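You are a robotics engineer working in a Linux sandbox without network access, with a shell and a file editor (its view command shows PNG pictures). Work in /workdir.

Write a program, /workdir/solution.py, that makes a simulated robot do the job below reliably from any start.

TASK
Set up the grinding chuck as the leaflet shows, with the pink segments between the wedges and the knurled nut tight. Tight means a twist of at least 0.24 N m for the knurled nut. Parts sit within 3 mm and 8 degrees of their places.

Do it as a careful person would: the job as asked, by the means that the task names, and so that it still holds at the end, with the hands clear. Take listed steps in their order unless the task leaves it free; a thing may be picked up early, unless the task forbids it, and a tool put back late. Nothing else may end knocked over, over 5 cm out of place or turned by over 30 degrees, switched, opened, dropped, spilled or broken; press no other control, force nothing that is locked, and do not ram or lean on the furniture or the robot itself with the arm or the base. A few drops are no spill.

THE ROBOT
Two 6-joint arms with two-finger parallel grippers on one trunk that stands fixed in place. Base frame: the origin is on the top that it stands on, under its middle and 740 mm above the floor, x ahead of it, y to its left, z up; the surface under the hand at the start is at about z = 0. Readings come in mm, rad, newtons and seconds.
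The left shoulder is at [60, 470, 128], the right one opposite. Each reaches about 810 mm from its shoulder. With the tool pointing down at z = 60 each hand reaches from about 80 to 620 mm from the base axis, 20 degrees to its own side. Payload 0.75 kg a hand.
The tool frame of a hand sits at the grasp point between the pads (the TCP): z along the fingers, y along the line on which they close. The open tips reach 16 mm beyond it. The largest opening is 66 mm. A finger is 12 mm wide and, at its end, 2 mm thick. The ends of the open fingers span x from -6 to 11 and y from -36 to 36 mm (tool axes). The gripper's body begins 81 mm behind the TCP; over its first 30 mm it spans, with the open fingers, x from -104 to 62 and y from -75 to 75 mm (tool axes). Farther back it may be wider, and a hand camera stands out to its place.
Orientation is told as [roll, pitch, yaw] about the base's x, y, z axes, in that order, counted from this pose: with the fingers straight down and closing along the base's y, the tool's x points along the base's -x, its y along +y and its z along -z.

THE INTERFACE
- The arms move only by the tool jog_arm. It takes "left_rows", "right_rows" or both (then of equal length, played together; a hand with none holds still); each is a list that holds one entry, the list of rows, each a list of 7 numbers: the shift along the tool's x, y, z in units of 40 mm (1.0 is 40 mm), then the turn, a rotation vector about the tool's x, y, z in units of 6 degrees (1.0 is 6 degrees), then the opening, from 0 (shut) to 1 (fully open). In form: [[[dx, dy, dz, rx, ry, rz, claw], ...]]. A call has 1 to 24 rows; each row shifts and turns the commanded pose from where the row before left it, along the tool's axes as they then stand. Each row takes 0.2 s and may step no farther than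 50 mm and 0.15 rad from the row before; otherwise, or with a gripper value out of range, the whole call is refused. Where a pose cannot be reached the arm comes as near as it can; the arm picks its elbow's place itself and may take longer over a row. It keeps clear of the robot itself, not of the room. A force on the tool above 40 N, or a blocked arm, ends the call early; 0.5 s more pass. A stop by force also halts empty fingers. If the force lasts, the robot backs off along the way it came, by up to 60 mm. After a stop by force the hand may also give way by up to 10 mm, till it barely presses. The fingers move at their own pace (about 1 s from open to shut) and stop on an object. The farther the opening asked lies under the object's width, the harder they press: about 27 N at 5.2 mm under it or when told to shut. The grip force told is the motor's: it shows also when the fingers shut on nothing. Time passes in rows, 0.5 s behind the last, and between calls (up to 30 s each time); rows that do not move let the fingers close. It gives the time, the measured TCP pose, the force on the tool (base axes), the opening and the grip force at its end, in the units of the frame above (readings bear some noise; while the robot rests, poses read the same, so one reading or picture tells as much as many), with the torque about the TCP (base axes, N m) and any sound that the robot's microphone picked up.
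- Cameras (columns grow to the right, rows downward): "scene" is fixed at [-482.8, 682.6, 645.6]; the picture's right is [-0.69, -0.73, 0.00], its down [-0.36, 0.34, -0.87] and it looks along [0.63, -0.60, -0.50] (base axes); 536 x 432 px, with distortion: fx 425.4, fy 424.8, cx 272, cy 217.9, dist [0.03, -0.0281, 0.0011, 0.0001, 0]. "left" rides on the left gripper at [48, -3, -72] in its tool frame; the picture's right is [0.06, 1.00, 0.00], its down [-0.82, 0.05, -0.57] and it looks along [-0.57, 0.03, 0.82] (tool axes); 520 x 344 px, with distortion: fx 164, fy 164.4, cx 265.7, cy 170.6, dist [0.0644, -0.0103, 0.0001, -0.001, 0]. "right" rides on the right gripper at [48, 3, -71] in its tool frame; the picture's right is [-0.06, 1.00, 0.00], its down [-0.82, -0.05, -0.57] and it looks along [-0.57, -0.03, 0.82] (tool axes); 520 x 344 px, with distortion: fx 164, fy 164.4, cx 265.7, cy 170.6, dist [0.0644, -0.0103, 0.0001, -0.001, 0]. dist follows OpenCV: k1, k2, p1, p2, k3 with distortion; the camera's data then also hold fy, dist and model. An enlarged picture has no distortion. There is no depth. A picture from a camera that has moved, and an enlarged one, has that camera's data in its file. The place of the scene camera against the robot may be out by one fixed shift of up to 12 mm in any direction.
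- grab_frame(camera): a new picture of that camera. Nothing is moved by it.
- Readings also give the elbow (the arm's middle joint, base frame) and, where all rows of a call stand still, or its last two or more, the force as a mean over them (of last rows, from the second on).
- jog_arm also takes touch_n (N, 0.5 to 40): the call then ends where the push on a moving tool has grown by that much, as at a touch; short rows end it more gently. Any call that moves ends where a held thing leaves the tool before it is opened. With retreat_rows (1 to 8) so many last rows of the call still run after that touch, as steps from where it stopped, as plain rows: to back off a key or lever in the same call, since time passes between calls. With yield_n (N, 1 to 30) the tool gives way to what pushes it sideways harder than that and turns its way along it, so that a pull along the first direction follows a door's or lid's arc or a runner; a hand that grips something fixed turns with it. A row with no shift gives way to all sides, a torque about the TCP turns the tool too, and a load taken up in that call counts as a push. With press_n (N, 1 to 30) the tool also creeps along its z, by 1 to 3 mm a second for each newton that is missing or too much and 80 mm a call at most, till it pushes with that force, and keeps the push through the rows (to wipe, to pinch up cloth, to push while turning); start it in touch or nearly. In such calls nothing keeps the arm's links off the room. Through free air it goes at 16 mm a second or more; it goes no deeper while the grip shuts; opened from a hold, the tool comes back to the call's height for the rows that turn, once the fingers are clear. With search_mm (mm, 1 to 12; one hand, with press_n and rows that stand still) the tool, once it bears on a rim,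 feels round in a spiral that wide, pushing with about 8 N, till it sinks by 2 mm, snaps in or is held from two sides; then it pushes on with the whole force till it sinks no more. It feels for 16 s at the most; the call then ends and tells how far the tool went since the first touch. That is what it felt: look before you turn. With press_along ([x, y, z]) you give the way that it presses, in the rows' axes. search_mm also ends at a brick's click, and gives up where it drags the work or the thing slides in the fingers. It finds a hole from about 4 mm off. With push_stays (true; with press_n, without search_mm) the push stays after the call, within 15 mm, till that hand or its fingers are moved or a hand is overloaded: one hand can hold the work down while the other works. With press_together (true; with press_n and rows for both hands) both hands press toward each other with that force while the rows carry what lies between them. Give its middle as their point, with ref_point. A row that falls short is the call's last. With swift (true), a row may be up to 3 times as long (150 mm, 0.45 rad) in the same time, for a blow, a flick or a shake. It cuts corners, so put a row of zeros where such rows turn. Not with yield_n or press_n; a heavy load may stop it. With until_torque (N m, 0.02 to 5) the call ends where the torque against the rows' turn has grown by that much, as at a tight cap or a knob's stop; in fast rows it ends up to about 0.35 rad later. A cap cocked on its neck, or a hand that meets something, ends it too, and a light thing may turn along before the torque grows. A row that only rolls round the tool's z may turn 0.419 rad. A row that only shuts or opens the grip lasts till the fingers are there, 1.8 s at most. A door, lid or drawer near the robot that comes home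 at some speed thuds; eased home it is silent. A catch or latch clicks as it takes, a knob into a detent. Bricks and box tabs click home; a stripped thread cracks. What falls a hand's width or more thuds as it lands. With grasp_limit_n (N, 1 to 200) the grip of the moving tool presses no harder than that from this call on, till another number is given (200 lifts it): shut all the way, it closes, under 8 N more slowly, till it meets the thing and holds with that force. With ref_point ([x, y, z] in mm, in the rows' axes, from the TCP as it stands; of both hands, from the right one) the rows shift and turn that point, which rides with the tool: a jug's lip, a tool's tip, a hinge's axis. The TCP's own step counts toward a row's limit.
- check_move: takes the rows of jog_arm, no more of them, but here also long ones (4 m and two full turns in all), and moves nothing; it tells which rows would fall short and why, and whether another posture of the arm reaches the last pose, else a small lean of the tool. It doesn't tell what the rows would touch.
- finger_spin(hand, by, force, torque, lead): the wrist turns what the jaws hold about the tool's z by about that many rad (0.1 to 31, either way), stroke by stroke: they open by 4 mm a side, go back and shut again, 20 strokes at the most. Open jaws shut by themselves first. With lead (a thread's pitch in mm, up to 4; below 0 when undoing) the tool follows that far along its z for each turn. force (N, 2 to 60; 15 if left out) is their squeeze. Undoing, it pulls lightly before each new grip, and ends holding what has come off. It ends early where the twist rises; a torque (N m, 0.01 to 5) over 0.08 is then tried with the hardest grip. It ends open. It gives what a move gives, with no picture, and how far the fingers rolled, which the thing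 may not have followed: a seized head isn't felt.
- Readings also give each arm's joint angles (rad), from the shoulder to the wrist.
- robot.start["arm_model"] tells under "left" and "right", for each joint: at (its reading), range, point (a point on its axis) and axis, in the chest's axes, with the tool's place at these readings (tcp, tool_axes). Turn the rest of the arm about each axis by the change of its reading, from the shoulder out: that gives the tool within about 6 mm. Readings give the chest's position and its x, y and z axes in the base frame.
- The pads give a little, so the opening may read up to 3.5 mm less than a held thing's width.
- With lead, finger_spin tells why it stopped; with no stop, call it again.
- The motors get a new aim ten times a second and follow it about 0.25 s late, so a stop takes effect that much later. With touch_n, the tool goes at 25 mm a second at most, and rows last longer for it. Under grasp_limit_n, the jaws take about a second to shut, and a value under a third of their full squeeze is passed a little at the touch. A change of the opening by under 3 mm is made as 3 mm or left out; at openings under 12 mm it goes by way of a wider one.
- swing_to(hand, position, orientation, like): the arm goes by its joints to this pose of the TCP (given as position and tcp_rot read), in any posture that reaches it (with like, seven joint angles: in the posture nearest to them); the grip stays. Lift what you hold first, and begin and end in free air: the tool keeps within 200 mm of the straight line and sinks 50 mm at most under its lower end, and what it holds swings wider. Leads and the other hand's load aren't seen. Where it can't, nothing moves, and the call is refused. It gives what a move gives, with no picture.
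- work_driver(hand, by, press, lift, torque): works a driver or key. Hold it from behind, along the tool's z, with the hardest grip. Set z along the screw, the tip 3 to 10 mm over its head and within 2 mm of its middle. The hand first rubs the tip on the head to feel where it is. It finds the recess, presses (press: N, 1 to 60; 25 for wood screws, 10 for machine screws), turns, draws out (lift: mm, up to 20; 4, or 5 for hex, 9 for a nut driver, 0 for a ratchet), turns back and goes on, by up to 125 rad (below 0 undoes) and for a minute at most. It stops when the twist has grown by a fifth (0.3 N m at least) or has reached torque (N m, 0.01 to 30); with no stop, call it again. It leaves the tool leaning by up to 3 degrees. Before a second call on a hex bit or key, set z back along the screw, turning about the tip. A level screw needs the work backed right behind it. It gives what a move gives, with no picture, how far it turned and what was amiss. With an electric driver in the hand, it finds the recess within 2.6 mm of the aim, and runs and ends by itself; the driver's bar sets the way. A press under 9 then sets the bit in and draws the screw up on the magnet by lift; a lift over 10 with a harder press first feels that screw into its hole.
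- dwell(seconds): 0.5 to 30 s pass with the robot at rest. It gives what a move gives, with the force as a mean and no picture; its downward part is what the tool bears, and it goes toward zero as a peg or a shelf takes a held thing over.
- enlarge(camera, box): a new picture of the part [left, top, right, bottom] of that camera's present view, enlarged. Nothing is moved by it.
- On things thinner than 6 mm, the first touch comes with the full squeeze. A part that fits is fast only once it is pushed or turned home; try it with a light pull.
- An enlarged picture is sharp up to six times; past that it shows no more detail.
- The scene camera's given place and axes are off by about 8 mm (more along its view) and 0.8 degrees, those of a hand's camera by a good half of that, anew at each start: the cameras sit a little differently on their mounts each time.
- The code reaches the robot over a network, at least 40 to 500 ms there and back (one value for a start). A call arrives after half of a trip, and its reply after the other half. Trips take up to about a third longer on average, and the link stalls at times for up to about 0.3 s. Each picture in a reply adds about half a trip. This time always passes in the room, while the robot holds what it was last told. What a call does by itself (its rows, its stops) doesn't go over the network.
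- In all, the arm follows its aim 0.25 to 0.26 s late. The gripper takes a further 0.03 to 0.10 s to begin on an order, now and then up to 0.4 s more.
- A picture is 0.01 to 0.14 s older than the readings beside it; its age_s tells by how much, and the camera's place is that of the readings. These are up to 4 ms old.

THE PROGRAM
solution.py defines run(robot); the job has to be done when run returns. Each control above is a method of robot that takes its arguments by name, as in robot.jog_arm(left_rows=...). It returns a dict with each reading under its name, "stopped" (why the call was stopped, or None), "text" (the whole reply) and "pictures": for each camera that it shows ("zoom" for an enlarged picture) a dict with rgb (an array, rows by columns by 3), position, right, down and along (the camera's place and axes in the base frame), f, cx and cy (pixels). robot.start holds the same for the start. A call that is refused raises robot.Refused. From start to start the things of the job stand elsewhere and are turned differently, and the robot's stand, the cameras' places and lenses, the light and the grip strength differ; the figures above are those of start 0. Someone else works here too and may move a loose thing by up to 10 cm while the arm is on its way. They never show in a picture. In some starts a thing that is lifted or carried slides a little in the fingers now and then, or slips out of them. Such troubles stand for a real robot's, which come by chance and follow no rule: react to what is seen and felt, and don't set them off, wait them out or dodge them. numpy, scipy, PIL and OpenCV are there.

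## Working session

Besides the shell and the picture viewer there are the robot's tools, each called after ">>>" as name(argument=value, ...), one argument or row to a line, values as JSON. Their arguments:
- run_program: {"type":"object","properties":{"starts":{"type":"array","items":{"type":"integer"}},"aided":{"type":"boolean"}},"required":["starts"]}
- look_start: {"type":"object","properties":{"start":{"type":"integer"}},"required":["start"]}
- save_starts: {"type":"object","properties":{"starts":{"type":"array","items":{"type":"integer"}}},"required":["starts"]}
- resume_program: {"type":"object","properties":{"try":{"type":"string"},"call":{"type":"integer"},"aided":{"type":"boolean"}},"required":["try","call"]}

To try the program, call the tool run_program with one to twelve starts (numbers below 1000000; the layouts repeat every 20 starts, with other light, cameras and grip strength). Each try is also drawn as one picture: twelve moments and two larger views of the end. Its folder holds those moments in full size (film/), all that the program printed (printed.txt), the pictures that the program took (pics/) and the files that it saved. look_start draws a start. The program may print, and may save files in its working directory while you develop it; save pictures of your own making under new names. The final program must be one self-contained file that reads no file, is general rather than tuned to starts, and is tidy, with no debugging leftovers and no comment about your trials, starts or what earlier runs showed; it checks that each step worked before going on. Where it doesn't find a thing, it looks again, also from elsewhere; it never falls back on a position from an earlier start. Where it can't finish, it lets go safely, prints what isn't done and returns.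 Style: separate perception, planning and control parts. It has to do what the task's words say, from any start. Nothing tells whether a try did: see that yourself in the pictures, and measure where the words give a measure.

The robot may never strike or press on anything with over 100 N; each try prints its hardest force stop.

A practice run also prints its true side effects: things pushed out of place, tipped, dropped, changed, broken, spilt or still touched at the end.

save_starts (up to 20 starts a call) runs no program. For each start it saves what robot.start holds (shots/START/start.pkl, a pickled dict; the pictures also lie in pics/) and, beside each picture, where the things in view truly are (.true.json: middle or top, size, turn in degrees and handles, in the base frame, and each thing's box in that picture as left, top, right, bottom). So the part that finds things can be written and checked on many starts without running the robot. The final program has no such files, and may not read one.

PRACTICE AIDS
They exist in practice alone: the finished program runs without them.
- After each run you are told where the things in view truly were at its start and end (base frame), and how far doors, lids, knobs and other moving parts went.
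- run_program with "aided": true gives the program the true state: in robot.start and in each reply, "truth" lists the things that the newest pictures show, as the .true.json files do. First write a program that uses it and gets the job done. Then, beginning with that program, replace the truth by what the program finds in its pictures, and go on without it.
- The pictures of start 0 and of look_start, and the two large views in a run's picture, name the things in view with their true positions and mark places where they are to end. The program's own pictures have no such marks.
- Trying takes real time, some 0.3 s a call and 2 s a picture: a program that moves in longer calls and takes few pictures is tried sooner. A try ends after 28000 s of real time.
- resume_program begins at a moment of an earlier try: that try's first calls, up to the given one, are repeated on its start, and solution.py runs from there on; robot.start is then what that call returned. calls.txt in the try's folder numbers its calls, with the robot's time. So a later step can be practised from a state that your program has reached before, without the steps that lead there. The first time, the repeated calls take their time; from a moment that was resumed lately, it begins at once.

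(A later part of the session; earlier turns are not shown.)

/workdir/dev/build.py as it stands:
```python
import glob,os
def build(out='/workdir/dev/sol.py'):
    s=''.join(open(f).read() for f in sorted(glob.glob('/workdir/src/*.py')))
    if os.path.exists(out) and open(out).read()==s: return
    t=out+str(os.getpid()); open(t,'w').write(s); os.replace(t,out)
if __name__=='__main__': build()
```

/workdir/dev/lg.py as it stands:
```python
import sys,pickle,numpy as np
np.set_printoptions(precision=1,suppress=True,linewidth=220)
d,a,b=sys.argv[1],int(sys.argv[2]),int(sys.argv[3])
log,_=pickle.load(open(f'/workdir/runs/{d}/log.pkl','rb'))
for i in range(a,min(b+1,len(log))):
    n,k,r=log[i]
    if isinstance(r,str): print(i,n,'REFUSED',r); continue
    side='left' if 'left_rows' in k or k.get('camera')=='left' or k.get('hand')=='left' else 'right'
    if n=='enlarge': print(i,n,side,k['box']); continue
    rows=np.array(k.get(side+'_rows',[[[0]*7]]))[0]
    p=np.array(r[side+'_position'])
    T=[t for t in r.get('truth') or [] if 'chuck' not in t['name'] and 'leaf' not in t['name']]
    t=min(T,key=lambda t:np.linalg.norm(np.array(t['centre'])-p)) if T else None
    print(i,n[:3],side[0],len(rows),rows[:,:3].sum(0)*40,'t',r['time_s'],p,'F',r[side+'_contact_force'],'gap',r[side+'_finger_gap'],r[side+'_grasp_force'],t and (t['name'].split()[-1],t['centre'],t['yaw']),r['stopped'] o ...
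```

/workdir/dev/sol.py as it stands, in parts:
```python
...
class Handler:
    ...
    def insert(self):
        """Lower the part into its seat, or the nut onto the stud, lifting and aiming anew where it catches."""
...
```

```bash
cd /workdir; cat > solution.py <<'E'
import sys; sys.path.insert(0,'/workdir/dev')
import tr
def run(robot): tr.run(robot)
E
python3 dev/build.py
```

```text
(no output)
```

>>> run_program(
  starts=[61,64,68,60,83,86,94,97],
  aided=true,
)

```text
start 61: the program ran to its end; ended at 1196 s after 770 calls; force stops 0; side effects: none; picture: runs/020_start61/film.png
truly, at the start (base frame, mm): steel wedge middle [25.0, -90.0, 11.0], turned 26.0 degrees; grinding segment middle [160.0, 134.0, 32.0], turned 19.0 degrees; steel wedge middle [187.0, -215.0, 11.0], turned -12.0 degrees; grinding segment middle [45.0, 116.0, 32.0], turned 2.0 degrees; steel wedge middle [45.0, -332.0, 11.0], turned 36.0 degrees; grinding segment middle [33.0, 320.0, 32.0], turned -68.0 degrees; steel wedge middle [192.0, -164.0, 11.0], turned 142.0 degrees; grinding segment middle [105.0, 179.0, 32.0], turned -23.0 degrees; steel wedge middle [196.0, -271.0, 11.0], turned 13.0 degrees; grinding segment middle [43.0, 262.0, 32.0], turned 115.0 degrees; steel wedge middle [204.0, -338.0, 11.0], turned 19.0 degrees; grinding segment middle [110.0, 344.0, 32.0], turned -117.0 degrees; star clamp middle [247.0, 347.0, 8.0], turned -14.0 degrees; thick washer middle [256.0, -141.0, 4.0], turned 59.0 degrees; knurled nut middle [292.0, -280.0, 8.0], turned -110.0 degrees
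truly, at the end (base frame, mm): grinding segment middle [185.0, 37.0, 46.0], turned 63.0 degrees; steel wedge middle [155.0, 44.0, 25.0], turned 93.0 degrees; grinding segment middle [125.0, 34.0, 46.0], turned 123.0 degrees; steel wedge middle [211.0, -44.0, 25.0], turned -27.0 degrees; grinding segment middle [190.0, -66.0, 46.0], turned -57.0 degrees; steel wedge middle [105.0, 11.0, 25.0], turned 153.0 degrees; grinding segment middle [131.0, -69.0, 46.0], turned -117.0 degrees; steel wedge middle [161.0, -76.0, 25.0], turned -87.0 degrees; grinding segment middle [98.0, -19.0, 46.0], turned -178.0 degrees; steel wedge middle [108.0, -48.0, 25.0], turned -147.0 degrees; grinding segment middle [218.0, -14.0, 46.0], turned 2.0 degrees; star clamp middle [158.0, -16.0, 44.0], turned -27.0 degrees; thick washer middle [158.0, -16.0, 56.0], turned -26.0 degrees; knurled nut middle [158.0, -16.0, 75.0], turned -121.0 degrees; chuck body middle [158.0, -16.0, 34.0], turned -87.0 degrees; punch case middle [25.0, -695.0, 9.0], turned -2.0 degrees
Trying again: the steel wedge is not where it was.
Trying again: the knurled nut is not between the fingers as it should be.
Giving up: a knurled nut is nowhere to be seen.
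Not done: 1 x knurled nut.

start 64: the program ran to its end; ended at 1086 s after 739 calls; force stops 0; side effects: none; picture: runs/020_start64/film.png
truly, at the start (base frame, mm): steel wedge middle [165.0, -214.0, 11.0], turned 0.0 degrees; grinding segment middle [41.0, 147.0, 32.0], turned 115.0 degrees; steel wedge middle [63.0, -181.0, 11.0], turned -2.0 degrees; grinding segment middle [11.0, 257.0, 32.0], turned -3.0 degrees; steel wedge middle [-1.0, -192.0, 11.0], turned 35.0 degrees; grinding segment middle [67.0, 331.0, 10.0], turned 135.0 degrees; steel wedge middle [226.0, -190.0, 11.0], turned -21.0 degrees; grinding segment middle [164.0, 219.0, 32.0], turned -26.0 degrees; steel wedge middle [124.0, -231.0, 11.0], turned -20.0 degrees; steel wedge middle [31.0, -291.0, 11.0], turned -129.0 degrees; grinding segment middle [138.0, 305.0, 32.0], turned -9.0 degrees; star clamp middle [245.0, 376.0, 8.0], turned -103.0 degrees; thick washer middle [133.0, 143.0, 4.0], turned 27.0 degrees; knurled nut middle [226.0, -276.0, 8.0], turned -2.0 degrees; leaflet middle [363.0, -74.0, 133.0], turned -90.0 degrees; chuck body middle [165.0, 0.0, 34.0], turned -90.0 degrees
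truly, at the end (base frame, mm): steel wedge middle [217.0, -31.0, 25.0], turned -30.0 degrees; grinding segment middle [106.0, 0.0, 46.0], turned -180.0 degrees; steel wedge middle [165.0, -60.0, 25.0], turned -90.0 degrees; grinding segment middle [135.0, -52.0, 46.0], turned -120.0 degrees; steel wedge middle [113.0, 29.0, 25.0], turned 151.0 degrees; grinding segment middle [225.0, -1.0, 46.0], turned 0.0 degrees; steel wedge middle [165.0, 59.0, 25.0], turned 90.0 degrees; grinding segment middle [195.0, 51.0, 46.0], turned 60.0 degrees; steel wedge middle [217.0, 29.0, 25.0], turned 30.0 degrees; grinding segment middle [195.0, -53.0, 46.0], turned -60.0 degrees; steel wedge middle [113.0, -31.0, 25.0], turned -149.0 degrees; grinding segment middle [136.0, 51.0, 46.0], turned 120.0 degrees; star clamp middle [165.0, 0.0, 44.0], turned -150.0 degrees; thick washer middle [166.0, 0.0, 56.0], turned 26.0 degrees; knurled nut middle [165.0, -1.0, 74.0], turned -62.0 degrees; leaflet middle [363.0, -74.0, 133.0], turned -90.0 degrees
Trying again: the right arm stopped in row 6 (right hand): the held thing left the tool.
Trying again: the steel wedge is not where it was.
Trying again: the left arm stopped in row 6 (left hand): the held thing left the tool.
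Trying again: the nut does not take the thread.
Giving up: the right arm stopped in row 4 (right hand): the held thing left the tool.
Not done: 1 x knurled nut.

start 68: the program ran to its end; ended at 1833 s after 1217 calls; force stops 0; side effects: none; picture: runs/020_start68/film.png
truly, at the start (base frame, mm): steel wedge middle [38.0, -181.0, 11.0], turned 157.0 degrees; grinding segment middle [-10.0, 97.0, 32.0], turned -165.0 degrees; steel wedge middle [71.0, -249.0, 11.0], turned -9.0 degrees; grinding segment middle [146.0, 113.0, 32.0], turned -4.0 degrees; steel wedge middle [190.0, -350.0, 11.0], turned -17.0 degrees; grinding segment middle [36.0, 171.0, 32.0], turned 21.0 degrees; steel wedge middle [95.0, -178.0, 11.0], turned -15.0 degrees; grinding segment middle [64.0, 95.0, 32.0], turned -36.0 degrees; steel wedge middle [236.0, -180.0, 11.0], turned -14.0 degrees; grinding segment middle [191.0, 85.0, 32.0], turned 7.0 degrees; steel wedge middle [65.0, -315.0, 11.0], turned 26.0 degrees; grinding segment middle [136.0, 233.0, 32.0], turned 0.0 degrees; star clamp middle [228.0, 302.0, 8.0], turned -95.0 degrees; thick washer middle [130.0, -338.0, 4.0], turned -64.0 degrees; knurled nut middle [185.0, -247.0, 8.0], turned -73.0 degrees; leaflet middle [372.0, -67.0, 133.0], turned -88.0 degrees
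truly, at the end (base frame, mm): steel wedge middle [111.0, -21.0, 25.0], turned 151.0 degrees; grinding segment middle [223.0, -47.0, 46.0], turned 2.0 degrees; steel wedge middle [161.0, 11.0, 25.0], turned 92.0 degrees; grinding segment middle [194.0, -100.0, 46.0], turned -59.0 degrees; steel wedge middle [165.0, -109.0, 25.0], turned -88.0 degrees; grinding segment middle [192.0, 3.0, 46.0], turned 62.0 degrees; steel wedge middle [112.0, -80.0, 25.0], turned -148.0 degrees; grinding segment middle [103.0, -51.0, 46.0], turned -178.0 degrees; steel wedge middle [216.0, -77.0, 25.0], turned -29.0 degrees; grinding segment middle [135.0, -101.0, 46.0], turned -118.0 degrees; grinding segment middle [132.0, 1.0, 46.0], turned 122.0 degrees; star clamp middle [163.0, -50.0, 44.0], turned -148.0 degrees; thick washer middle [163.0, -49.0, 56.0], turned -63.0 degrees; knurled nut middle [163.0, -49.0, 75.0], turned 174.0 degrees; leaflet middle [372.0, -67.0, 133.0], turned -88.0 degrees; chuck body middle [163.0, -49.0, 34.0], turned -88.0 degrees
Trying again: the steel wedge does not go into its place.
Trying again: the steel wedge is not where it was.
Trying again: the pink segment does not sit right.
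Trying again: the knurled nut does not go into its place.
Trying again: the knurled nut does not go into its place.
Trying again: the knurled nut does not go into its place.
Trying again: the knurled nut does not go into its place.
Trying again: the knurled nut does not go into its place.
Trying again: the knurled nut is not between the fingers as it should be.
Giving up: a knurled nut is nowhere to be seen.
Not done: 1 x knurled nut.

start 60: the program ran to its end; ended at 1108 s after 923 calls; force stops 0; side effects: none; picture: runs/020_start60/film.png
truly, at the start (base frame, mm): steel wedge middle [3.0, -108.0, 11.0], turned 8.0 degrees; grinding segment middle [169.0, 212.0, 32.0], turned -5.0 degrees; steel wedge middle [0.0, -244.0, 11.0], turned 33.0 degrees; grinding segment middle [171.0, 145.0, 32.0], turned 30.0 degrees; steel wedge middle [62.0, -207.0, 11.0], turned 2.0 degrees; grinding segment middle [13.0, 334.0, 32.0], turned -24.0 degrees; steel wedge middle [138.0, -119.0, 11.0], turned -20.0 degrees; grinding segment middle [75.0, 155.0, 32.0], turned 63.0 degrees; steel wedge middle [12.0, -163.0, 11.0], turned 6.0 degrees; grinding segment middle [6.0, 172.0, 32.0], turned -8.0 degrees; steel wedge middle [52.0, -283.0, 11.0], turned -43.0 degrees; grinding segment middle [75.0, 259.0, 32.0], turned 155.0 degrees; star clamp middle [279.0, 314.0, 8.0], turned -19.0 degrees; thick washer middle [210.0, -120.0, 4.0], turned 77.0 degrees; knurled nut middle [201.0, -247.0, 8.0], turned -117.0 degrees; leaflet middle [375.0, -31.0, 133.0], turned -92.0 degrees
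truly, at the end (base frame, mm): steel wedge middle [217.0, 30.0, 25.0], turned 29.0 degrees; grinding segment middle [195.0, -52.0, 46.0], turned -60.0 degrees; steel wedge middle [165.0, 59.0, 25.0], turned 90.0 degrees; grinding segment middle [134.0, 51.0, 46.0], turned 120.0 degrees; steel wedge middle [165.0, -60.0, 25.0], turned -90.0 degrees; grinding segment middle [225.0, 1.0, 46.0], turned 0.0 degrees; steel wedge middle [217.0, -30.0, 25.0], turned -30.0 degrees; grinding segment middle [195.0, 52.0, 46.0], turned 60.0 degrees; steel wedge middle [113.0, 30.0, 25.0], turned 150.0 degrees; grinding segment middle [135.0, -52.0, 46.0], turned -120.0 degrees; steel wedge middle [113.0, -30.0, 25.0], turned -150.0 degrees; grinding segment middle [107.0, 0.0, 46.0], turned 180.0 degrees; star clamp middle [165.0, -1.0, 44.0], turned -90.0 degrees; knurled nut middle [165.0, 0.0, 67.0], turned -97.0 degrees; leaflet middle [375.0, -31.0, 133.0], turned -92.0 degrees; punch case middle [25.0, -695.0, 9.0], turned -2.0 degrees
Trying again: the pink segment does not sit right.
Trying again: the knurled nut does not go into its place.
Trying again: the knurled nut does not go into its place.

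start 83: the program ran to its end; ended at 709 s after 565 calls; force stops 0; side effects: none; picture: runs/020_start83/film.png
truly, at the start (base frame, mm): steel wedge middle [55.0, -144.0, 11.0], turned -160.0 degrees; grinding segment middle [170.0, 174.0, 32.0], turned 32.0 degrees; steel wedge middle [75.0, -236.0, 11.0], turned 115.0 degrees; grinding segment middle [9.0, 208.0, 32.0], turned 23.0 degrees; steel wedge middle [21.0, -283.0, 11.0], turned 5.0 degrees; grinding segment middle [134.0, 349.0, 32.0], turned -32.0 degrees; steel wedge middle [139.0, -169.0, 11.0], turned 35.0 degrees; grinding segment middle [18.0, 104.0, 32.0], turned -41.0 degrees; steel wedge middle [198.0, -276.0, 11.0], turned -1.0 degrees; grinding segment middle [104.0, 181.0, 32.0], turned -8.0 degrees; steel wedge middle [200.0, -325.0, 11.0], turned 2.0 degrees; grinding segment middle [-11.0, 282.0, 32.0], turned -20.0 degrees; star clamp middle [309.0, 345.0, 8.0], turned 99.0 degrees; thick washer middle [-12.0, -88.0, 4.0], turned 11.0 degrees; knurled nut middle [222.0, -189.0, 8.0], turned -87.0 degrees; leaflet middle [372.0, 2.0, 133.0], turned -90.0 degrees
truly, at the end (base frame, mm): steel wedge middle [114.0, -30.0, 25.0], turned -150.0 degrees; grinding segment middle [135.0, 51.0, 46.0], turned 120.0 degrees; steel wedge middle [113.0, 30.0, 25.0], turned 150.0 degrees; grinding segment middle [195.0, 52.0, 46.0], turned 60.0 degrees; steel wedge middle [165.0, -59.0, 25.0], turned -90.0 degrees; grinding segment middle [225.0, 0.0, 46.0], turned 0.0 degrees; steel wedge middle [217.0, 30.0, 25.0], turned 30.0 degrees; grinding segment middle [105.0, 0.0, 46.0], turned -180.0 degrees; grinding segment middle [196.0, -52.0, 46.0], turned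 -60.0 degrees; steel wedge middle [217.0, -30.0, 25.0], turned -30.0 degrees; grinding segment middle [136.0, -52.0, 46.0], turned -120.0 degrees; star clamp middle [166.0, 0.0, 44.0], turned 30.0 degrees; thick washer middle [-12.0, -88.0, 4.0], turned 11.0 degrees; knurled nut middle [222.0, -189.0, 8.0], turned -87.0 degrees; leaflet middle [372.0, 2.0, 133.0], turned -90.0 degrees; chuck body middle [165.0, 0.0, 34.0], turned -90.0 degrees
Trying again: there is less room round the thick washer than it seemed.
Giving up: there is no room to grasp the thick washer.
Not done: 1 x thick washer.
Not done: 1 x knurled nut.

start 86: the program ran to its end; ended at 326 s after 271 calls; force stops 0; side effects: chuck wedge0 is still touched; picture: runs/020_start86/film.png
truly, at the start (base frame, mm): steel wedge middle [27.0, -79.0, 11.0], turned 97.0 degrees; grinding segment middle [32.0, 132.0, 32.0], turned 20.0 degrees; steel wedge middle [6.0, -164.0, 11.0], turned 62.0 degrees; steel wedge middle [-8.0, -291.0, 11.0], turned 32.0 degrees; grinding segment middle [2.0, 308.0, 32.0], turned 18.0 degrees; steel wedge middle [74.0, -144.0, 11.0], turned 20.0 degrees; grinding segment middle [91.0, 127.0, 32.0], turned -22.0 degrees; steel wedge middle [141.0, -231.0, 11.0], turned 121.0 degrees; grinding segment middle [150.0, 137.0, 32.0], turned -25.0 degrees; steel wedge middle [131.0, -287.0, 11.0], turned 3.0 degrees; grinding segment middle [74.0, 201.0, 32.0], turned -4.0 degrees; star clamp middle [200.0, 263.0, 8.0], turned 72.0 degrees; thick washer middle [370.0, -266.0, 4.0], turned -14.0 degrees; knurled nut middle [243.0, -222.0, 8.0], turned -105.0 degrees
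truly, at the end (base frame, mm): steel wedge middle [24.0, -80.0, 11.0], turned 102.0 degrees; grinding segment middle [32.0, 132.0, 32.0], turned 20.0 degrees; steel wedge middle [165.0, -59.0, 25.0], turned -90.0 degrees; grinding segment middle [2.0, 308.0, 32.0], turned 18.0 degrees; steel wedge middle [165.0, 60.0, 25.0], turned 90.0 degrees; grinding segment middle [91.0, 127.0, 32.0], turned -22.0 degrees; steel wedge middle [113.0, -30.0, 25.0], turned -150.0 degrees; grinding segment middle [150.0, 137.0, 32.0], turned -25.0 degrees; steel wedge middle [217.0, -30.0, 25.0], turned -30.0 degrees; grinding segment middle [74.0, 201.0, 32.0], turned -4.0 degrees; star clamp middle [200.0, 263.0, 8.0], turned 72.0 degrees; chuck body middle [165.0, 0.0, 34.0], turned -90.0 degrees; leaflet middle [391.0, 17.0, 133.0], turned -91.0 degrees
Trying again: the right arm fell short of its target.
Giving up: the right arm fell short of its target.
Not done: 1 x steel wedge.
Not done: 6 x pink segment.
Not done: 1 x star clamp.
Not done: 1 x thick washer.
Not done: 1 x knurled nut.
Traceback (most recent call last):
  File "/workdir/dev/tr.py", line 63, in run
    try: (job or sol.run)(r)
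         ~~~~~~~~~~~~~~~~^^^
  File "/workdir/dev/sol.py", line 1736, in run
    arm.follow(plan_route(world, arm, parked_pose(arm)))
    ~~~~~~~~~~^^^^^^^^^^^^^^^^^^^^^^^^^^^^^^^^^^^^^^^^^^
  File "/workdir/dev/sol.py", line 1233, in follow
    self.play(commands, pace, rest=1)
    ~~~~~~~~~^^^^^^^^^^^^^^^^^^^^^^^^
  File "/workdir/dev/sol.py", line 1188, in play
    stopped = self.jog(path[first + 1:first + 25])
  File "/workdir/dev/tr.py", line 14, in f
    try: out=old(self,*a,**k)
             ~~~^^^^^^^^^^^^^
  File "/workdir/dev/sol.py", line 1201, in jog
    raise Blocked(f"the {self.side} arm fell short of its target")
sol.Blocked: the right arm fell short of its target

start 94: the program ran to its end; ended at 955 s after 702 calls; force stops 0; side effects: none; picture: runs/020_start94/film.png
truly, at the start (base frame, mm): steel wedge middle [22.0, -106.0, 11.0], turned 27.0 degrees; grinding segment middle [34.0, 78.0, 32.0], turned -15.0 degrees; steel wedge middle [172.0, -209.0, 11.0], turned -1.0 degrees; grinding segment middle [20.0, 244.0, 32.0], turned 12.0 degrees; steel wedge middle [58.0, -254.0, 11.0], turned 19.0 degrees; grinding segment middle [155.0, 237.0, 32.0], turned 5.0 degrees; steel wedge middle [112.0, -124.0, 11.0], turned -125.0 degrees; grinding segment middle [206.0, 182.0, 32.0], turned -109.0 degrees; steel wedge middle [168.0, -124.0, 11.0], turned -28.0 degrees; grinding segment middle [25.0, 179.0, 32.0], turned -24.0 degrees; steel wedge middle [130.0, -297.0, 11.0], turned -19.0 degrees; grinding segment middle [158.0, 332.0, 32.0], turned -8.0 degrees; star clamp middle [270.0, 332.0, 8.0], turned 113.0 degrees; thick washer middle [276.0, -318.0, 4.0], turned -20.0 degrees; knurled nut middle [228.0, -242.0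, 8.0], turned -75.0 degrees
truly, at the end (base frame, mm): steel wedge middle [216.0, -29.0, 25.0], turned -30.0 degrees; grinding segment middle [237.0, 0.0, 46.0], turned 1.0 degrees; steel wedge middle [165.0, -59.0, 25.0], turned -90.0 degrees; grinding segment middle [134.0, -52.0, 46.0], turned -119.0 degrees; grinding segment middle [193.0, 53.0, 46.0], turned 61.0 degrees; steel wedge middle [112.0, 30.0, 25.0], turned 151.0 degrees; grinding segment middle [104.0, 1.0, 46.0], turned -179.0 degrees; steel wedge middle [112.0, -30.0, 25.0], turned -149.0 degrees; grinding segment middle [133.0, 52.0, 46.0], turned 121.0 degrees; steel wedge middle [215.0, 31.0, 25.0], turned 31.0 degrees; grinding segment middle [195.0, -51.0, 46.0], turned -59.0 degrees; star clamp middle [164.0, 0.0, 44.0], turned 90.0 degrees; thick washer middle [165.0, 1.0, 56.0], turned 72.0 degrees; knurled nut middle [164.0, 1.0, 75.0], turned -78.0 degrees; leaflet middle [385.0, -12.0, 133.0], turned -94.0 degrees; chuck body middle [164.0, 1.0, 34.0], turned -89.0 degrees
Trying again: the knurled nut is not between the fingers as it should be.
Giving up: a knurled nut is nowhere to be seen.
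Not done: 1 x knurled nut.

start 97: the program ran to its end; ended at 1055 s after 723 calls; force stops 0; side effects: none; picture: runs/020_start97/film.png
truly, at the start (base frame, mm): grinding segment middle [14.0, 82.0, 32.0], turned -10.0 degrees; steel wedge middle [189.0, -259.0, 11.0], turned -25.0 degrees; grinding segment middle [24.0, 172.0, 32.0], turned 21.0 degrees; steel wedge middle [45.0, -297.0, 11.0], turned -178.0 degrees; grinding segment middle [35.0, 254.0, 32.0], turned -25.0 degrees; steel wedge middle [220.0, -141.0, 11.0], turned -78.0 degrees; grinding segment middle [97.0, 124.0, 32.0], turned -23.0 degrees; steel wedge middle [80.0, -211.0, 11.0], turned -11.0 degrees; grinding segment middle [98.0, 200.0, 32.0], turned 3.0 degrees; steel wedge middle [33.0, -207.0, 11.0], turned -5.0 degrees; grinding segment middle [23.0, 328.0, 32.0], turned -8.0 degrees; star clamp middle [201.0, 213.0, 8.0], turned -92.0 degrees; thick washer middle [310.0, -286.0, 4.0], turned -127.0 degrees; knurled nut middle [245.0, -260.0, 8.0], turned -86.0 degrees
truly, at the end (base frame, mm): steel wedge middle [212.0, -43.0, 25.0], turned -27.0 degrees; grinding segment middle [219.0, -14.0, 46.0], turned 2.0 degrees; steel wedge middle [162.0, -76.0, 25.0], turned -87.0 degrees; grinding segment middle [99.0, -19.0, 46.0], turned -177.0 degrees; steel wedge middle [105.0, 11.0, 25.0], turned 154.0 degrees; grinding segment middle [132.0, -69.0, 46.0], turned -117.0 degrees; steel wedge middle [109.0, -49.0, 25.0], turned -146.0 degrees; grinding segment middle [187.0, 37.0, 46.0], turned 63.0 degrees; steel wedge middle [156.0, 44.0, 25.0], turned 93.0 degrees; grinding segment middle [127.0, 34.0, 46.0], turned 123.0 degrees; grinding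 segment middle [191.0, -65.0, 46.0], turned -57.0 degrees; star clamp middle [159.0, -16.0, 44.0], turned -87.0 degrees; thick washer middle [159.0, -16.0, 56.0], turned -34.0 degrees; knurled nut middle [159.0, -16.0, 75.0], turned -120.0 degrees; chuck body middle [159.0, -16.0, 34.0], turned -87.0 degrees; leaflet middle [390.0, 18.0, 133.0], turned -89.0 degrees
Trying again: the steel wedge is not where it was.
Trying again: the steel wedge does not sit right.
Trying again: the knurled nut is not between the fingers as it should be.
Giving up: a knurled nut is nowhere to be seen.
Not done: 1 x knurled nut.
```

```bash
cd /workdir; rm -rf runs/020*/pics; for s in 61 64 60; do echo "#### $s"; sed -n '/== knurled/,$p' runs/020_start$s/trace.txt | grep -v " part " | cut -c1-170 | head -48; done
```

```text
#### 61
646 == knurled nut right seat 0 tilt 0 0 width 32 from [ 299.2 -278.5    8.8] up 1.0 t 934
659  held 0.84 [-0.2  0.4 -0.4 -0.2  0.1  0.1] 31.2
662  held 0.83 [-0.2  0.3 -0.2 -0.3  0.2  0.3] 31.2
662  aim [-2.2 -0.7 14.8 -0.5 -0.4  0.3] chuck 0.49 [-0.   0.1 -0.5  0.1  0.4 -0.2]
668  held 0.84 [-0.2  0.3 -0.2 -0.3  0.2  0.2] 31.2
668  aim [ 0.1 -0.4 15.3 -0.1  0.1 -0.3] chuck 0.49 [-0.4  0.  -0.6  0.1  0.4 -0.2]
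670  lower 0.7 [0.0, -4.6, 10.4]
672  held 0.85 [-0.2  1.8 -0.3  0.1 -0.3  0.4] 31.2
672  aim [-0.6 -0.1  8.2 -0.1 -0.4 -0. ] chuck 0.47 [-0.4 -0.1 -0.9  0.1  0.4 -0.2]
674  STOP stopped in row 1 (right hand): the held thing left the tool; the commanded  [-0.2, -1.1, -1.3] [173.8   3.9  84.6]
676 TROUBLE in see_held : the knurled nut is not between the fingers as it should be score 0.33
676  recover 0.0 True
679  search ['knurled nut']
770 end t 1196 cpu 85
#### 64
685 == knurled nut right seat 0 tilt 0 0 width 32 from [ 220.3 -278.4    8.2] up 1.0 t 977
701  held 0.84 [ 0.1 -0.2 -0.6 -0.3 -0.2 -0. ] 31.1
705  held 0.85 [ 0.3 -0.2 -0.5 -0.3 -0.2  0.2] 31.1
705  aim [ 1.   2.2 17.9  0.6  0.1  0.3] chuck 0.51 [ 0.   0.1 -0.5 -0.1  0.4 -0.4]
709  held 0.85 [ 0.3 -0.3 -0.5 -0.4 -0.2  0.5] 31.1
709  aim [-0.2  0.6 17.  -0.1  0.1  0.5] chuck 0.51 [-0.2 -0.  -0.8 -0.2  0.4 -0.5]
712  lower 0.9 [1.4, 6.4, 10.1]
714  held 0.85 [ 1.5 -0.9 -0.7 -0.2 -0.2  0.8] 31.1
714  aim [ 0.3 -0.5  8.1  0.4  0.2  0.2] chuck 0.48 [-0.1  0.2 -0.9 -0.1  0.4 -0.6]
718  held 0.83 [-0.2  0.1  3.2 -0.3  0.1  1. ] 31.1
718  aim [  -0.5   -0.1    7.6    0.6    0.5 -142.7] chuck 0.45 [-0.3 -0.2 -1.5  0.2  0.4  0.4]
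723  held 0.84 [-0.3  0.1  3.7 -0.2  0.1  1. ] 31.1
723  aim [  -0.5   -0.1    7.7    0.5    0.4 -143.9] chuck 0.45 [-0.  -0.  -1.6  0.2  0.4  0.4]
728  held 0.84 [-0.3  0.2  3.9  0.   0.   1.1] 31.1
728  aim [  -0.5   -0.1    7.7    0.4    0.3 -143.6] chuck 0.44 [-0.2  0.1 -1.7  0.2  0.3  0.2]
733  held 0.84 [-0.3  0.2  4.2  0.4  0.2  1.4] 31.1
733  aim [  -0.6   -0.1    7.6    0.4    0.2 -143.4] chuck 0.44 [-0.2  0.1 -1.4  0.3  0.4  0.5]
734 TROUBLE in start_thread : the nut does not take the thread score 0.44
734  recover 31.1 True
736  STOP stopped in row 4 (right hand): the held thing left the tool; the commanded  [-0.7, -5.3, -1.6] [164.3  -4.1 117.3]
736 TROUBLE in travel : the right arm stopped in row 4 (right hand): the held thing left the tool score 0.44
739 end t 1086 cpu 45
#### 60
691 == knurled nut right seat 0 tilt 1 0 width 32 from [ 198.7 -244.7   11.9] up 1.0 t 830
708  held 0.78 [0.1 0.  0.9 0.1 0.5 0.4] 31.3
711  held 0.8 [ 0.  -0.1  1.1 -0.1  0.5  0.3] 31.3
711  aim [ 2.6 -0.7 15.3 -0.1  0.3 -0.2] chuck 0.41 [ 0.4 -0.4 -0.7 -0.1 -0.2  0.1]
719  held 0.81 [ 0.  -0.1  1.1 -0.1  0.5  0.2] 31.3
719  aim [-0.  -0.2 15.5 -0.1  0.  -0.1] chuck 0.41 [ 0.3 -0.6 -0.9 -0.1 -0.2  0.2]
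721  lower 1.0 [1.7, 9.1, 13.9]
723  held 0.81 [ 0.  -0.1  1.1 -0.1  0.6  0.1] 31.3
723  aim [-0.   0.1  8.3 -0.   0.2 -0.2] chuck 0.41 [ 0.6 -0.6 -0.9 -0.1 -0.2  0.1]
726  held 0.81 [ 0.  -0.1  1.  -0.2  0.6 -0. ] 31.3
726  aim [-0.2 -0.8 17.  -0.3  0.2 -0.3] chuck 0.42 [ 0.1 -0.3 -0.9 -0.1 -0.2  0.2]
729  lower 0.9 [2.2, 13.8, 9.5]
731  held 0.81 [ 0.4  0.6  1.  -0.5  0.7  0.1] 30.9
731  aim [-0.1  0.1  8.5  0.   0.1  0.3] chuck 0.41 [ 0.2 -0.3 -1.1 -0.2 -0.2  0.1]
734  held 0.8 [ 0.6  1.  -0.7 -0.4  0.6  0.3] 30.9
734  aim [ 0.2  1.7 14.6 -0.1  0.1  0.5] chuck 0.41 [ 0.  -0.2 -1.1  0.  -0.2  0.1]
739  held 0.8 [ 0.7  1.  -0.7 -0.4  0.6  0.3] 30.9
739  aim [-0.3  0.2 15.5  0.3 -0.   0.1] chuck 0.41 [ 0.3 -0.3 -0.9 -0.1 -0.1  0.1]
741  lower 1.2 [2.9, 15.7, 7.9]
743  held 0.8 [ 0.7  1.1 -0.8 -0.3  0.5  0.5] 30.9
743  aim [-0.2  0.1  8.5  0.   0.1  0.3] chuck 0.41 [ 0.1 -0.6 -1.  -0.2 -0.1  0.1]
746  held 0.8 [ 0.7  1.1 -1.  -0.5  0.5  0.7] 30.9
746  aim [-0.   0.2 16.  -0.3  0.1  0.4] chuck 0.42 [ 0.2 -0.3 -1.2 -0.1 -0.2  0.2]
748  lower 1.1 [1.2, 8.8, 14.0]
750  held 0.81 [ 0.6  0.8 -0.9 -0.7  0.6  0.9] 30.9
750  aim [-0.2  0.1  8.5 -0.   0.1  0. ] chuck 0.41 [ 0.4 -0.1 -1.1 -0.1 -0.2  0.1]
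753  held 0.8 [ 0.6  0.8 -1.  -0.7  0.5  0.9] 30.9
753  aim [ 0.4  0.4 16.   0.1  0.   0. ] chuck 0.42 [-0.2 -0.3 -0.9 -0.1 -0.1  0.2]
753 TROUBLE in insert : the knurled nut does not go into its place score 0.42
753  recover 30.9 True
756  held 0.78 [ 0.6  0.9 -1.2 -0.7  0.6  1.1] 30.9
756  aim [-0.6 -0.7 10.8 -0.1 -0.   0.2] chuck 0.42 [-0.2 -0.3 -0.9 -0.1 -0.1  0.2]
759  lower -0.7 [0.6, -3.7, 13.4]
763 == knurled nut right seat 0 tilt 0 0 width 32 from [ 100.  -180.     7.5] up 1.0 t 904
777  held 0.77 [ 0.4 -0.2  0.2 -0.4 -0.1  0.2] 30.9
780  held 0.78 [ 0.2 -0.2  0.3 -0.4  0.3  0.2] 30.9
780  aim [-0.6 -0.1 14.9  0.3  0.6 -0.4] chuck 0.43 [ 0.1 -0.1 -0.6 -0.1 -0.2  0.1]
782  lower 0.8 [3.2, 10.9, 15.1]
784  held 0.78 [ 0.3 -0.1  0.2 -0.3  0.4  0. ] 30.9
784  aim [ 0.1 -0.1  8.3  0.   0.1 -0.3] chuck 0.43 [ 0.1 -0.1 -0.8  0.  -0.2  0.1]
787  held 0.78 [ 0.4 -0.1 -0.1 -0.2  0.4  0. ] 30.9
787  aim [ 0.1 -0.1 15.4  0.2  0.4 -0.3] chuck 0.43 [ 0.1 -0.2 -0.9 -0.  -0.2  0.1]
789  lower 1.3 [0.4, 6.1, 14.1]
791  held 0.78 [ 0.8 -0.1 -0.2 -0.1  0.8 -0.1] 30.9
791  aim [ 0.1 -0.   8.3  0.1  0.1 -0.3] chuck 0.43 [ 0.3  0.1 -0.7 -0.  -0.2  0.1]
794  held 0.78 [ 0.8 -0.1 -0.3 -0.1  1.  -0.1] 30.9
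794  aim [-0.2 -0.9 15.2  0.   0.2 -0.5] chuck 0.43 [ 0.3 -0.2 -0.9  0.  -0.2  0.1]
796  lower 1.1 [-1.2, -1.5, 9.4]
```

```bash
cd /workdir; sed -i "s/t=min(T,key=lambda t:np.linalg.norm(np.array(t\['centre'\])-p)) if T else None/t=min(T,key=lambda t:np.linalg.norm(np.array(t['centre'])-p)) if T else None; ch=[t for t in r.get('truth') or [] if 'chuck' in t['name']]/; s/print(i,n\[:3\],side\[0\],len(rows),rows\[:,:3\].sum(0)\*40,/print(i,n[:3],side[0],len(rows),rows[:,:3].sum(0)*40,'rz',round(rows[:,5].sum()*.1047,2),'q',r[side+'_joint angles'][6],'M',r[side+'_moment'][2],ch and ch[0]['centre'][:2],/; s/r\['stopped'\] or ''/(r['stopped'] or '')[:70]/" dev/lg.py; python3 dev/lg.py 020_start61 669 675; python3 dev/lg.py 020_start64 710 726; python3 dev/lg.py 020_start60 825 925 | grep -v enlarge | cut -c1-190 | head -50
```

```text
669 jog r 3 [ 2.1  2.  10.4] rz -0.01 q -0.211 M -0.07 [165.0, 0.0] t 969.8 [172.2 -11.5  93. ] F [1.2, 3.6, 6.4] gap 31.2 20.4 ('nut', [165.0, -1.0, 77.0], -110.0)   
670 jog r 3 [-0.2 -0.4  5. ] rz 0.0 q -0.211 M 0.02 [165.0, 0.0] t 971.2 [171.7 -11.5  90.9] F [0.0, -4.6, 10.4] gap 31.2 20.0 ('nut', [165.0, 0.0, 75.0], -111.0)   
671 enlarge right [196, 110, 326, 196]
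672 enlarge right [111, 0, 411, 200]
673 jog r 8 [-0.   0.2  0. ] rz -2.64 q -2.841 M -0.04 [160.0, -10.0] t 974.8 [175.3  -6.1  88.4] F [2.5, 2.2, -0.9] gap 23.2 18.0 ('nut', [160.0, -10.0, 75.0], -105.0)   
674 jog r 18 [ 0.2 -0.3 -0. ] rz 5.69 q -2.817 M 0.03 [158.0, -16.0] t 975.9 [176.4  -7.3  88. ] F [-0.2, -1.1, -1.3] gap 0.0 14.1 ('nut', [158.0, -16.0, 75.0], -121.0) stopped in row 1 (right hand): the held thing left the tool; the comma  
675 enlarge right [197, 112, 326, 198]
710 jog r 5 [ 1.9 -0.2 23. ] rz 0.01 q 0.326 M -0.02 [165.0, 0.0] t 1020.6 [160.4   9.1  95.1] F [1.3, 2.1, 5.8] gap 31.1 32.6 ('nut', [167.0, 1.0, 81.0], -99.0)   
711 jog r 4 [-0.5  1.  -5.6] rz -0.01 q 0.326 M 0.01 [165.0, 0.0] t 1022.2 [160.    8.7  91.8] F [3.3, 11.4, 2.4] gap 31.1 33.0 ('nut', [167.0, 1.0, 77.0], -99.0)   
712 jog r 4 [ 1.3 -0.4 13.4] rz 0.0 q 0.326 M -0.08 [165.0, 0.0] t 1023.7 [158.9   9.2  89.8] F [1.4, 6.4, 10.1] gap 31.1 33.2 ('nut', [165.0, 0.0, 75.0], -100.0)   
713 enlarge right [196, 106, 324, 192]
714 enlarge right [114, 0, 407, 194]
715 jog r 10 [ 0.1  0.1 -0. ] rz -3.18 q -2.824 M -0.38 [165.0, 0.0] t 1027.7 [158.5   7.9  86.2] F [-1.7, -3.0, 4.0] gap 31.1 33.3 ('nut', [165.0, 0.0, 75.0], -97.0)   
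716 jog r 18 [-0.1 -0.3  0. ] rz 5.67 q 2.805 M 0.05 [165.0, 0.0] t 1032.1 [158.2   8.2  84.8] F [-1.1, -2.2, 2.4] gap 31.1 32.8 ('nut', [165.0, 0.0, 74.0], -60.0)   
717 enlarge right [195, 104, 324, 189]
718 enlarge right [111, 0, 411, 199]
719 jog r 3 [-0.5  0.9  4.1] rz -0.01 q 2.812 M 0.0 [165.0, 0.0] t 1034.5 [158.2   8.2  84.8] F [-1.9, -7.7, 5.5] gap 31.1 32.2 ('nut', [165.0, 0.0, 74.0], -60.0)   
720 jog r 18 [ 0.2  0.3 -0. ] rz -5.66 q -2.847 M -0.06 [165.0, 0.0] t 1038.9 [158.7   8.7  85.8] F [0.2, 5.0, 12.7] gap 31.1 33.2 ('nut', [165.0, 0.0, 75.0], -96.0)   
721 jog r 18 [-0.1 -0.3  0. ] rz 5.69 q 2.826 M 0.05 [165.0, 0.0] t 1043.7 [158.4   8.4  84.3] F [-1.2, -5.7, 5.2] gap 31.1 32.8 ('nut', [165.0, 0.0, 74.0], -61.0)   
722 enlarge right [194, 110, 325, 196]
723 enlarge right [110, 0, 411, 200]
724 jog r 3 [0.2 0.2 0.5] rz -0.01 q 2.829 M -0.08 [165.0, 0.0] t 1046.2 [158.4   8.4  84.3] F [-0.1, 0.0, 8.3] gap 31.1 33.2 ('nut', [165.0, 0.0, 74.0], -61.0)   
725 jog r 18 [ 0.2  0.3 -0. ] rz -5.68 q -2.845 M -0.06 [165.0, 0.0] t 1050.6 [158.4   8.6  85.5] F [-0.4, 4.5, 11.7] gap 31.1 33.0 ('nut', [165.0, 0.0, 75.0], -96.0)   
726 jog r 18 [-0.1 -0.3  0. ] rz 5.69 q 2.826 M 0.11 [165.0, 0.0] t 1055.8 [158.2   8.5  84. ] F [-1.0, 1.5, 10.2] gap 31.1 33.5 ('nut', [165.0, 0.0, 74.0], -61.0)   
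825 jog r 3 [ 0.1 -0.7  4. ] rz 0.0 q -0.096 M 0.03 [165.0, 0.0] t 966.0 [ 103.8 -182.7   24.3] F [-1.0, 1.8, 5.8] gap 30.9 25.9 ('nut', [102.0, -180.0, 11.0], -26.0)   
826 jog r 3 [0.  0.5 4. ] rz -0.0 q -0.093 M -0.02 [165.0, 0.0] t 967.1 [ 104.7 -182.6   20.4] F [1.4, 3.1, 6.6] gap 30.9 25.6 ('nut', [103.0, -180.0, 8.0], -26.0)   
827 jog r 2 [-4.5 -1.2 -6.4] rz 0.0 q -0.093 M -0.07 [165.0, 0.0] t 968.1 [ 105.  -182.7   20.4] F [-1.1, -2.1, -4.6] gap 30.9 25.8 ('nut', [103.0, -180.0, 8.0], -26.0)   
828 jog r 2 [0. 0. 0.] rz 0.0 q -0.091 M 0.03 [165.0, 0.0] t 969.7 [ 104.8 -182.6   20.4] F [0.3, -2.0, -1.5] gap 41.1 0.1 ('nut', [103.0, -180.0, 8.0], -26.0)   
829 jog r 6 [ -4.3  -1.7 -50.7] rz 0.0 q -0.093 M -0.01 [165.0, 0.0] t 971.5 [ 105.3 -182.2   67.3] F [-0.1, -0.9, -9.7] gap 41.1 0.0 ('nut', [103.0, -180.0, 8.0], -26.0)   
830 swi r 1 [0 0 0] rz 0.0 q -0.094 M -0.05 [165.0, 0.0] t 972.3 [ 105.2 -182.1   67.4] F [1.5, -0.1, 3.8] gap 41.1 0.1 ('nut', [103.0, -180.0, 8.0], -26.0)   
831 jog r 2 [0. 0. 0.] rz 0.0 q -0.098 M 0.03 [165.0, 0.0] t 973.9 [ 105.1 -182.2   67.3] F [-1.3, -0.1, -0.8] gap 45.9 0.0 ('nut', [103.0, -180.0, 8.0], -26.0)   
832 jog r 12 [ -4.5   0.6 -36.8] rz -0.53 q -0.611 M 0.0 [165.0, 0.0] t 976.9 [ 104.2 -182.6   97.8] F [-0.7, -2.4, -4.8] gap 45.9 0.0 ('nut', [103.0, -180.0, 8.0], -26.0)   Traceback (most recent call last):
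  File "/workdir/dev/lg.py", line 11, in <module>
    p=np.array(r[side+'_position'])
               ~^^^^^^^^^^^^^^^^^^
KeyError: 'right_position'
```

```bash
cd /workdir; wc -l src/*.py dev/sol.py; ls runs | tail -30; df -h . | tail -1
```

```text
    96 src/a_geometry.py
   201 src/b_models.py
   176 src/c_fit.py
   202 src/d_find.py
   121 src/e_kin.py
   306 src/f_plan.py
   192 src/g_arm.py
   153 src/h_look.py
   289 src/i_hand.py
  1736 dev/sol.py
  3472 total
010_start30
010_start34
010_start35
010_start37
010_start38
011_start40
011_start42
011_start44
011_start48
011_start51
011_start57
012_start56
013_start56
014_start56
015_start56
016_start56
017_start60
017_start61
017_start64
017_start68
018_start61
019_start61
020_start60
020_start61
020_start64
020_start68
020_start83
020_start86
020_start94
020_start97
/dev/vda        252G  3.7G   78G   5% /
```

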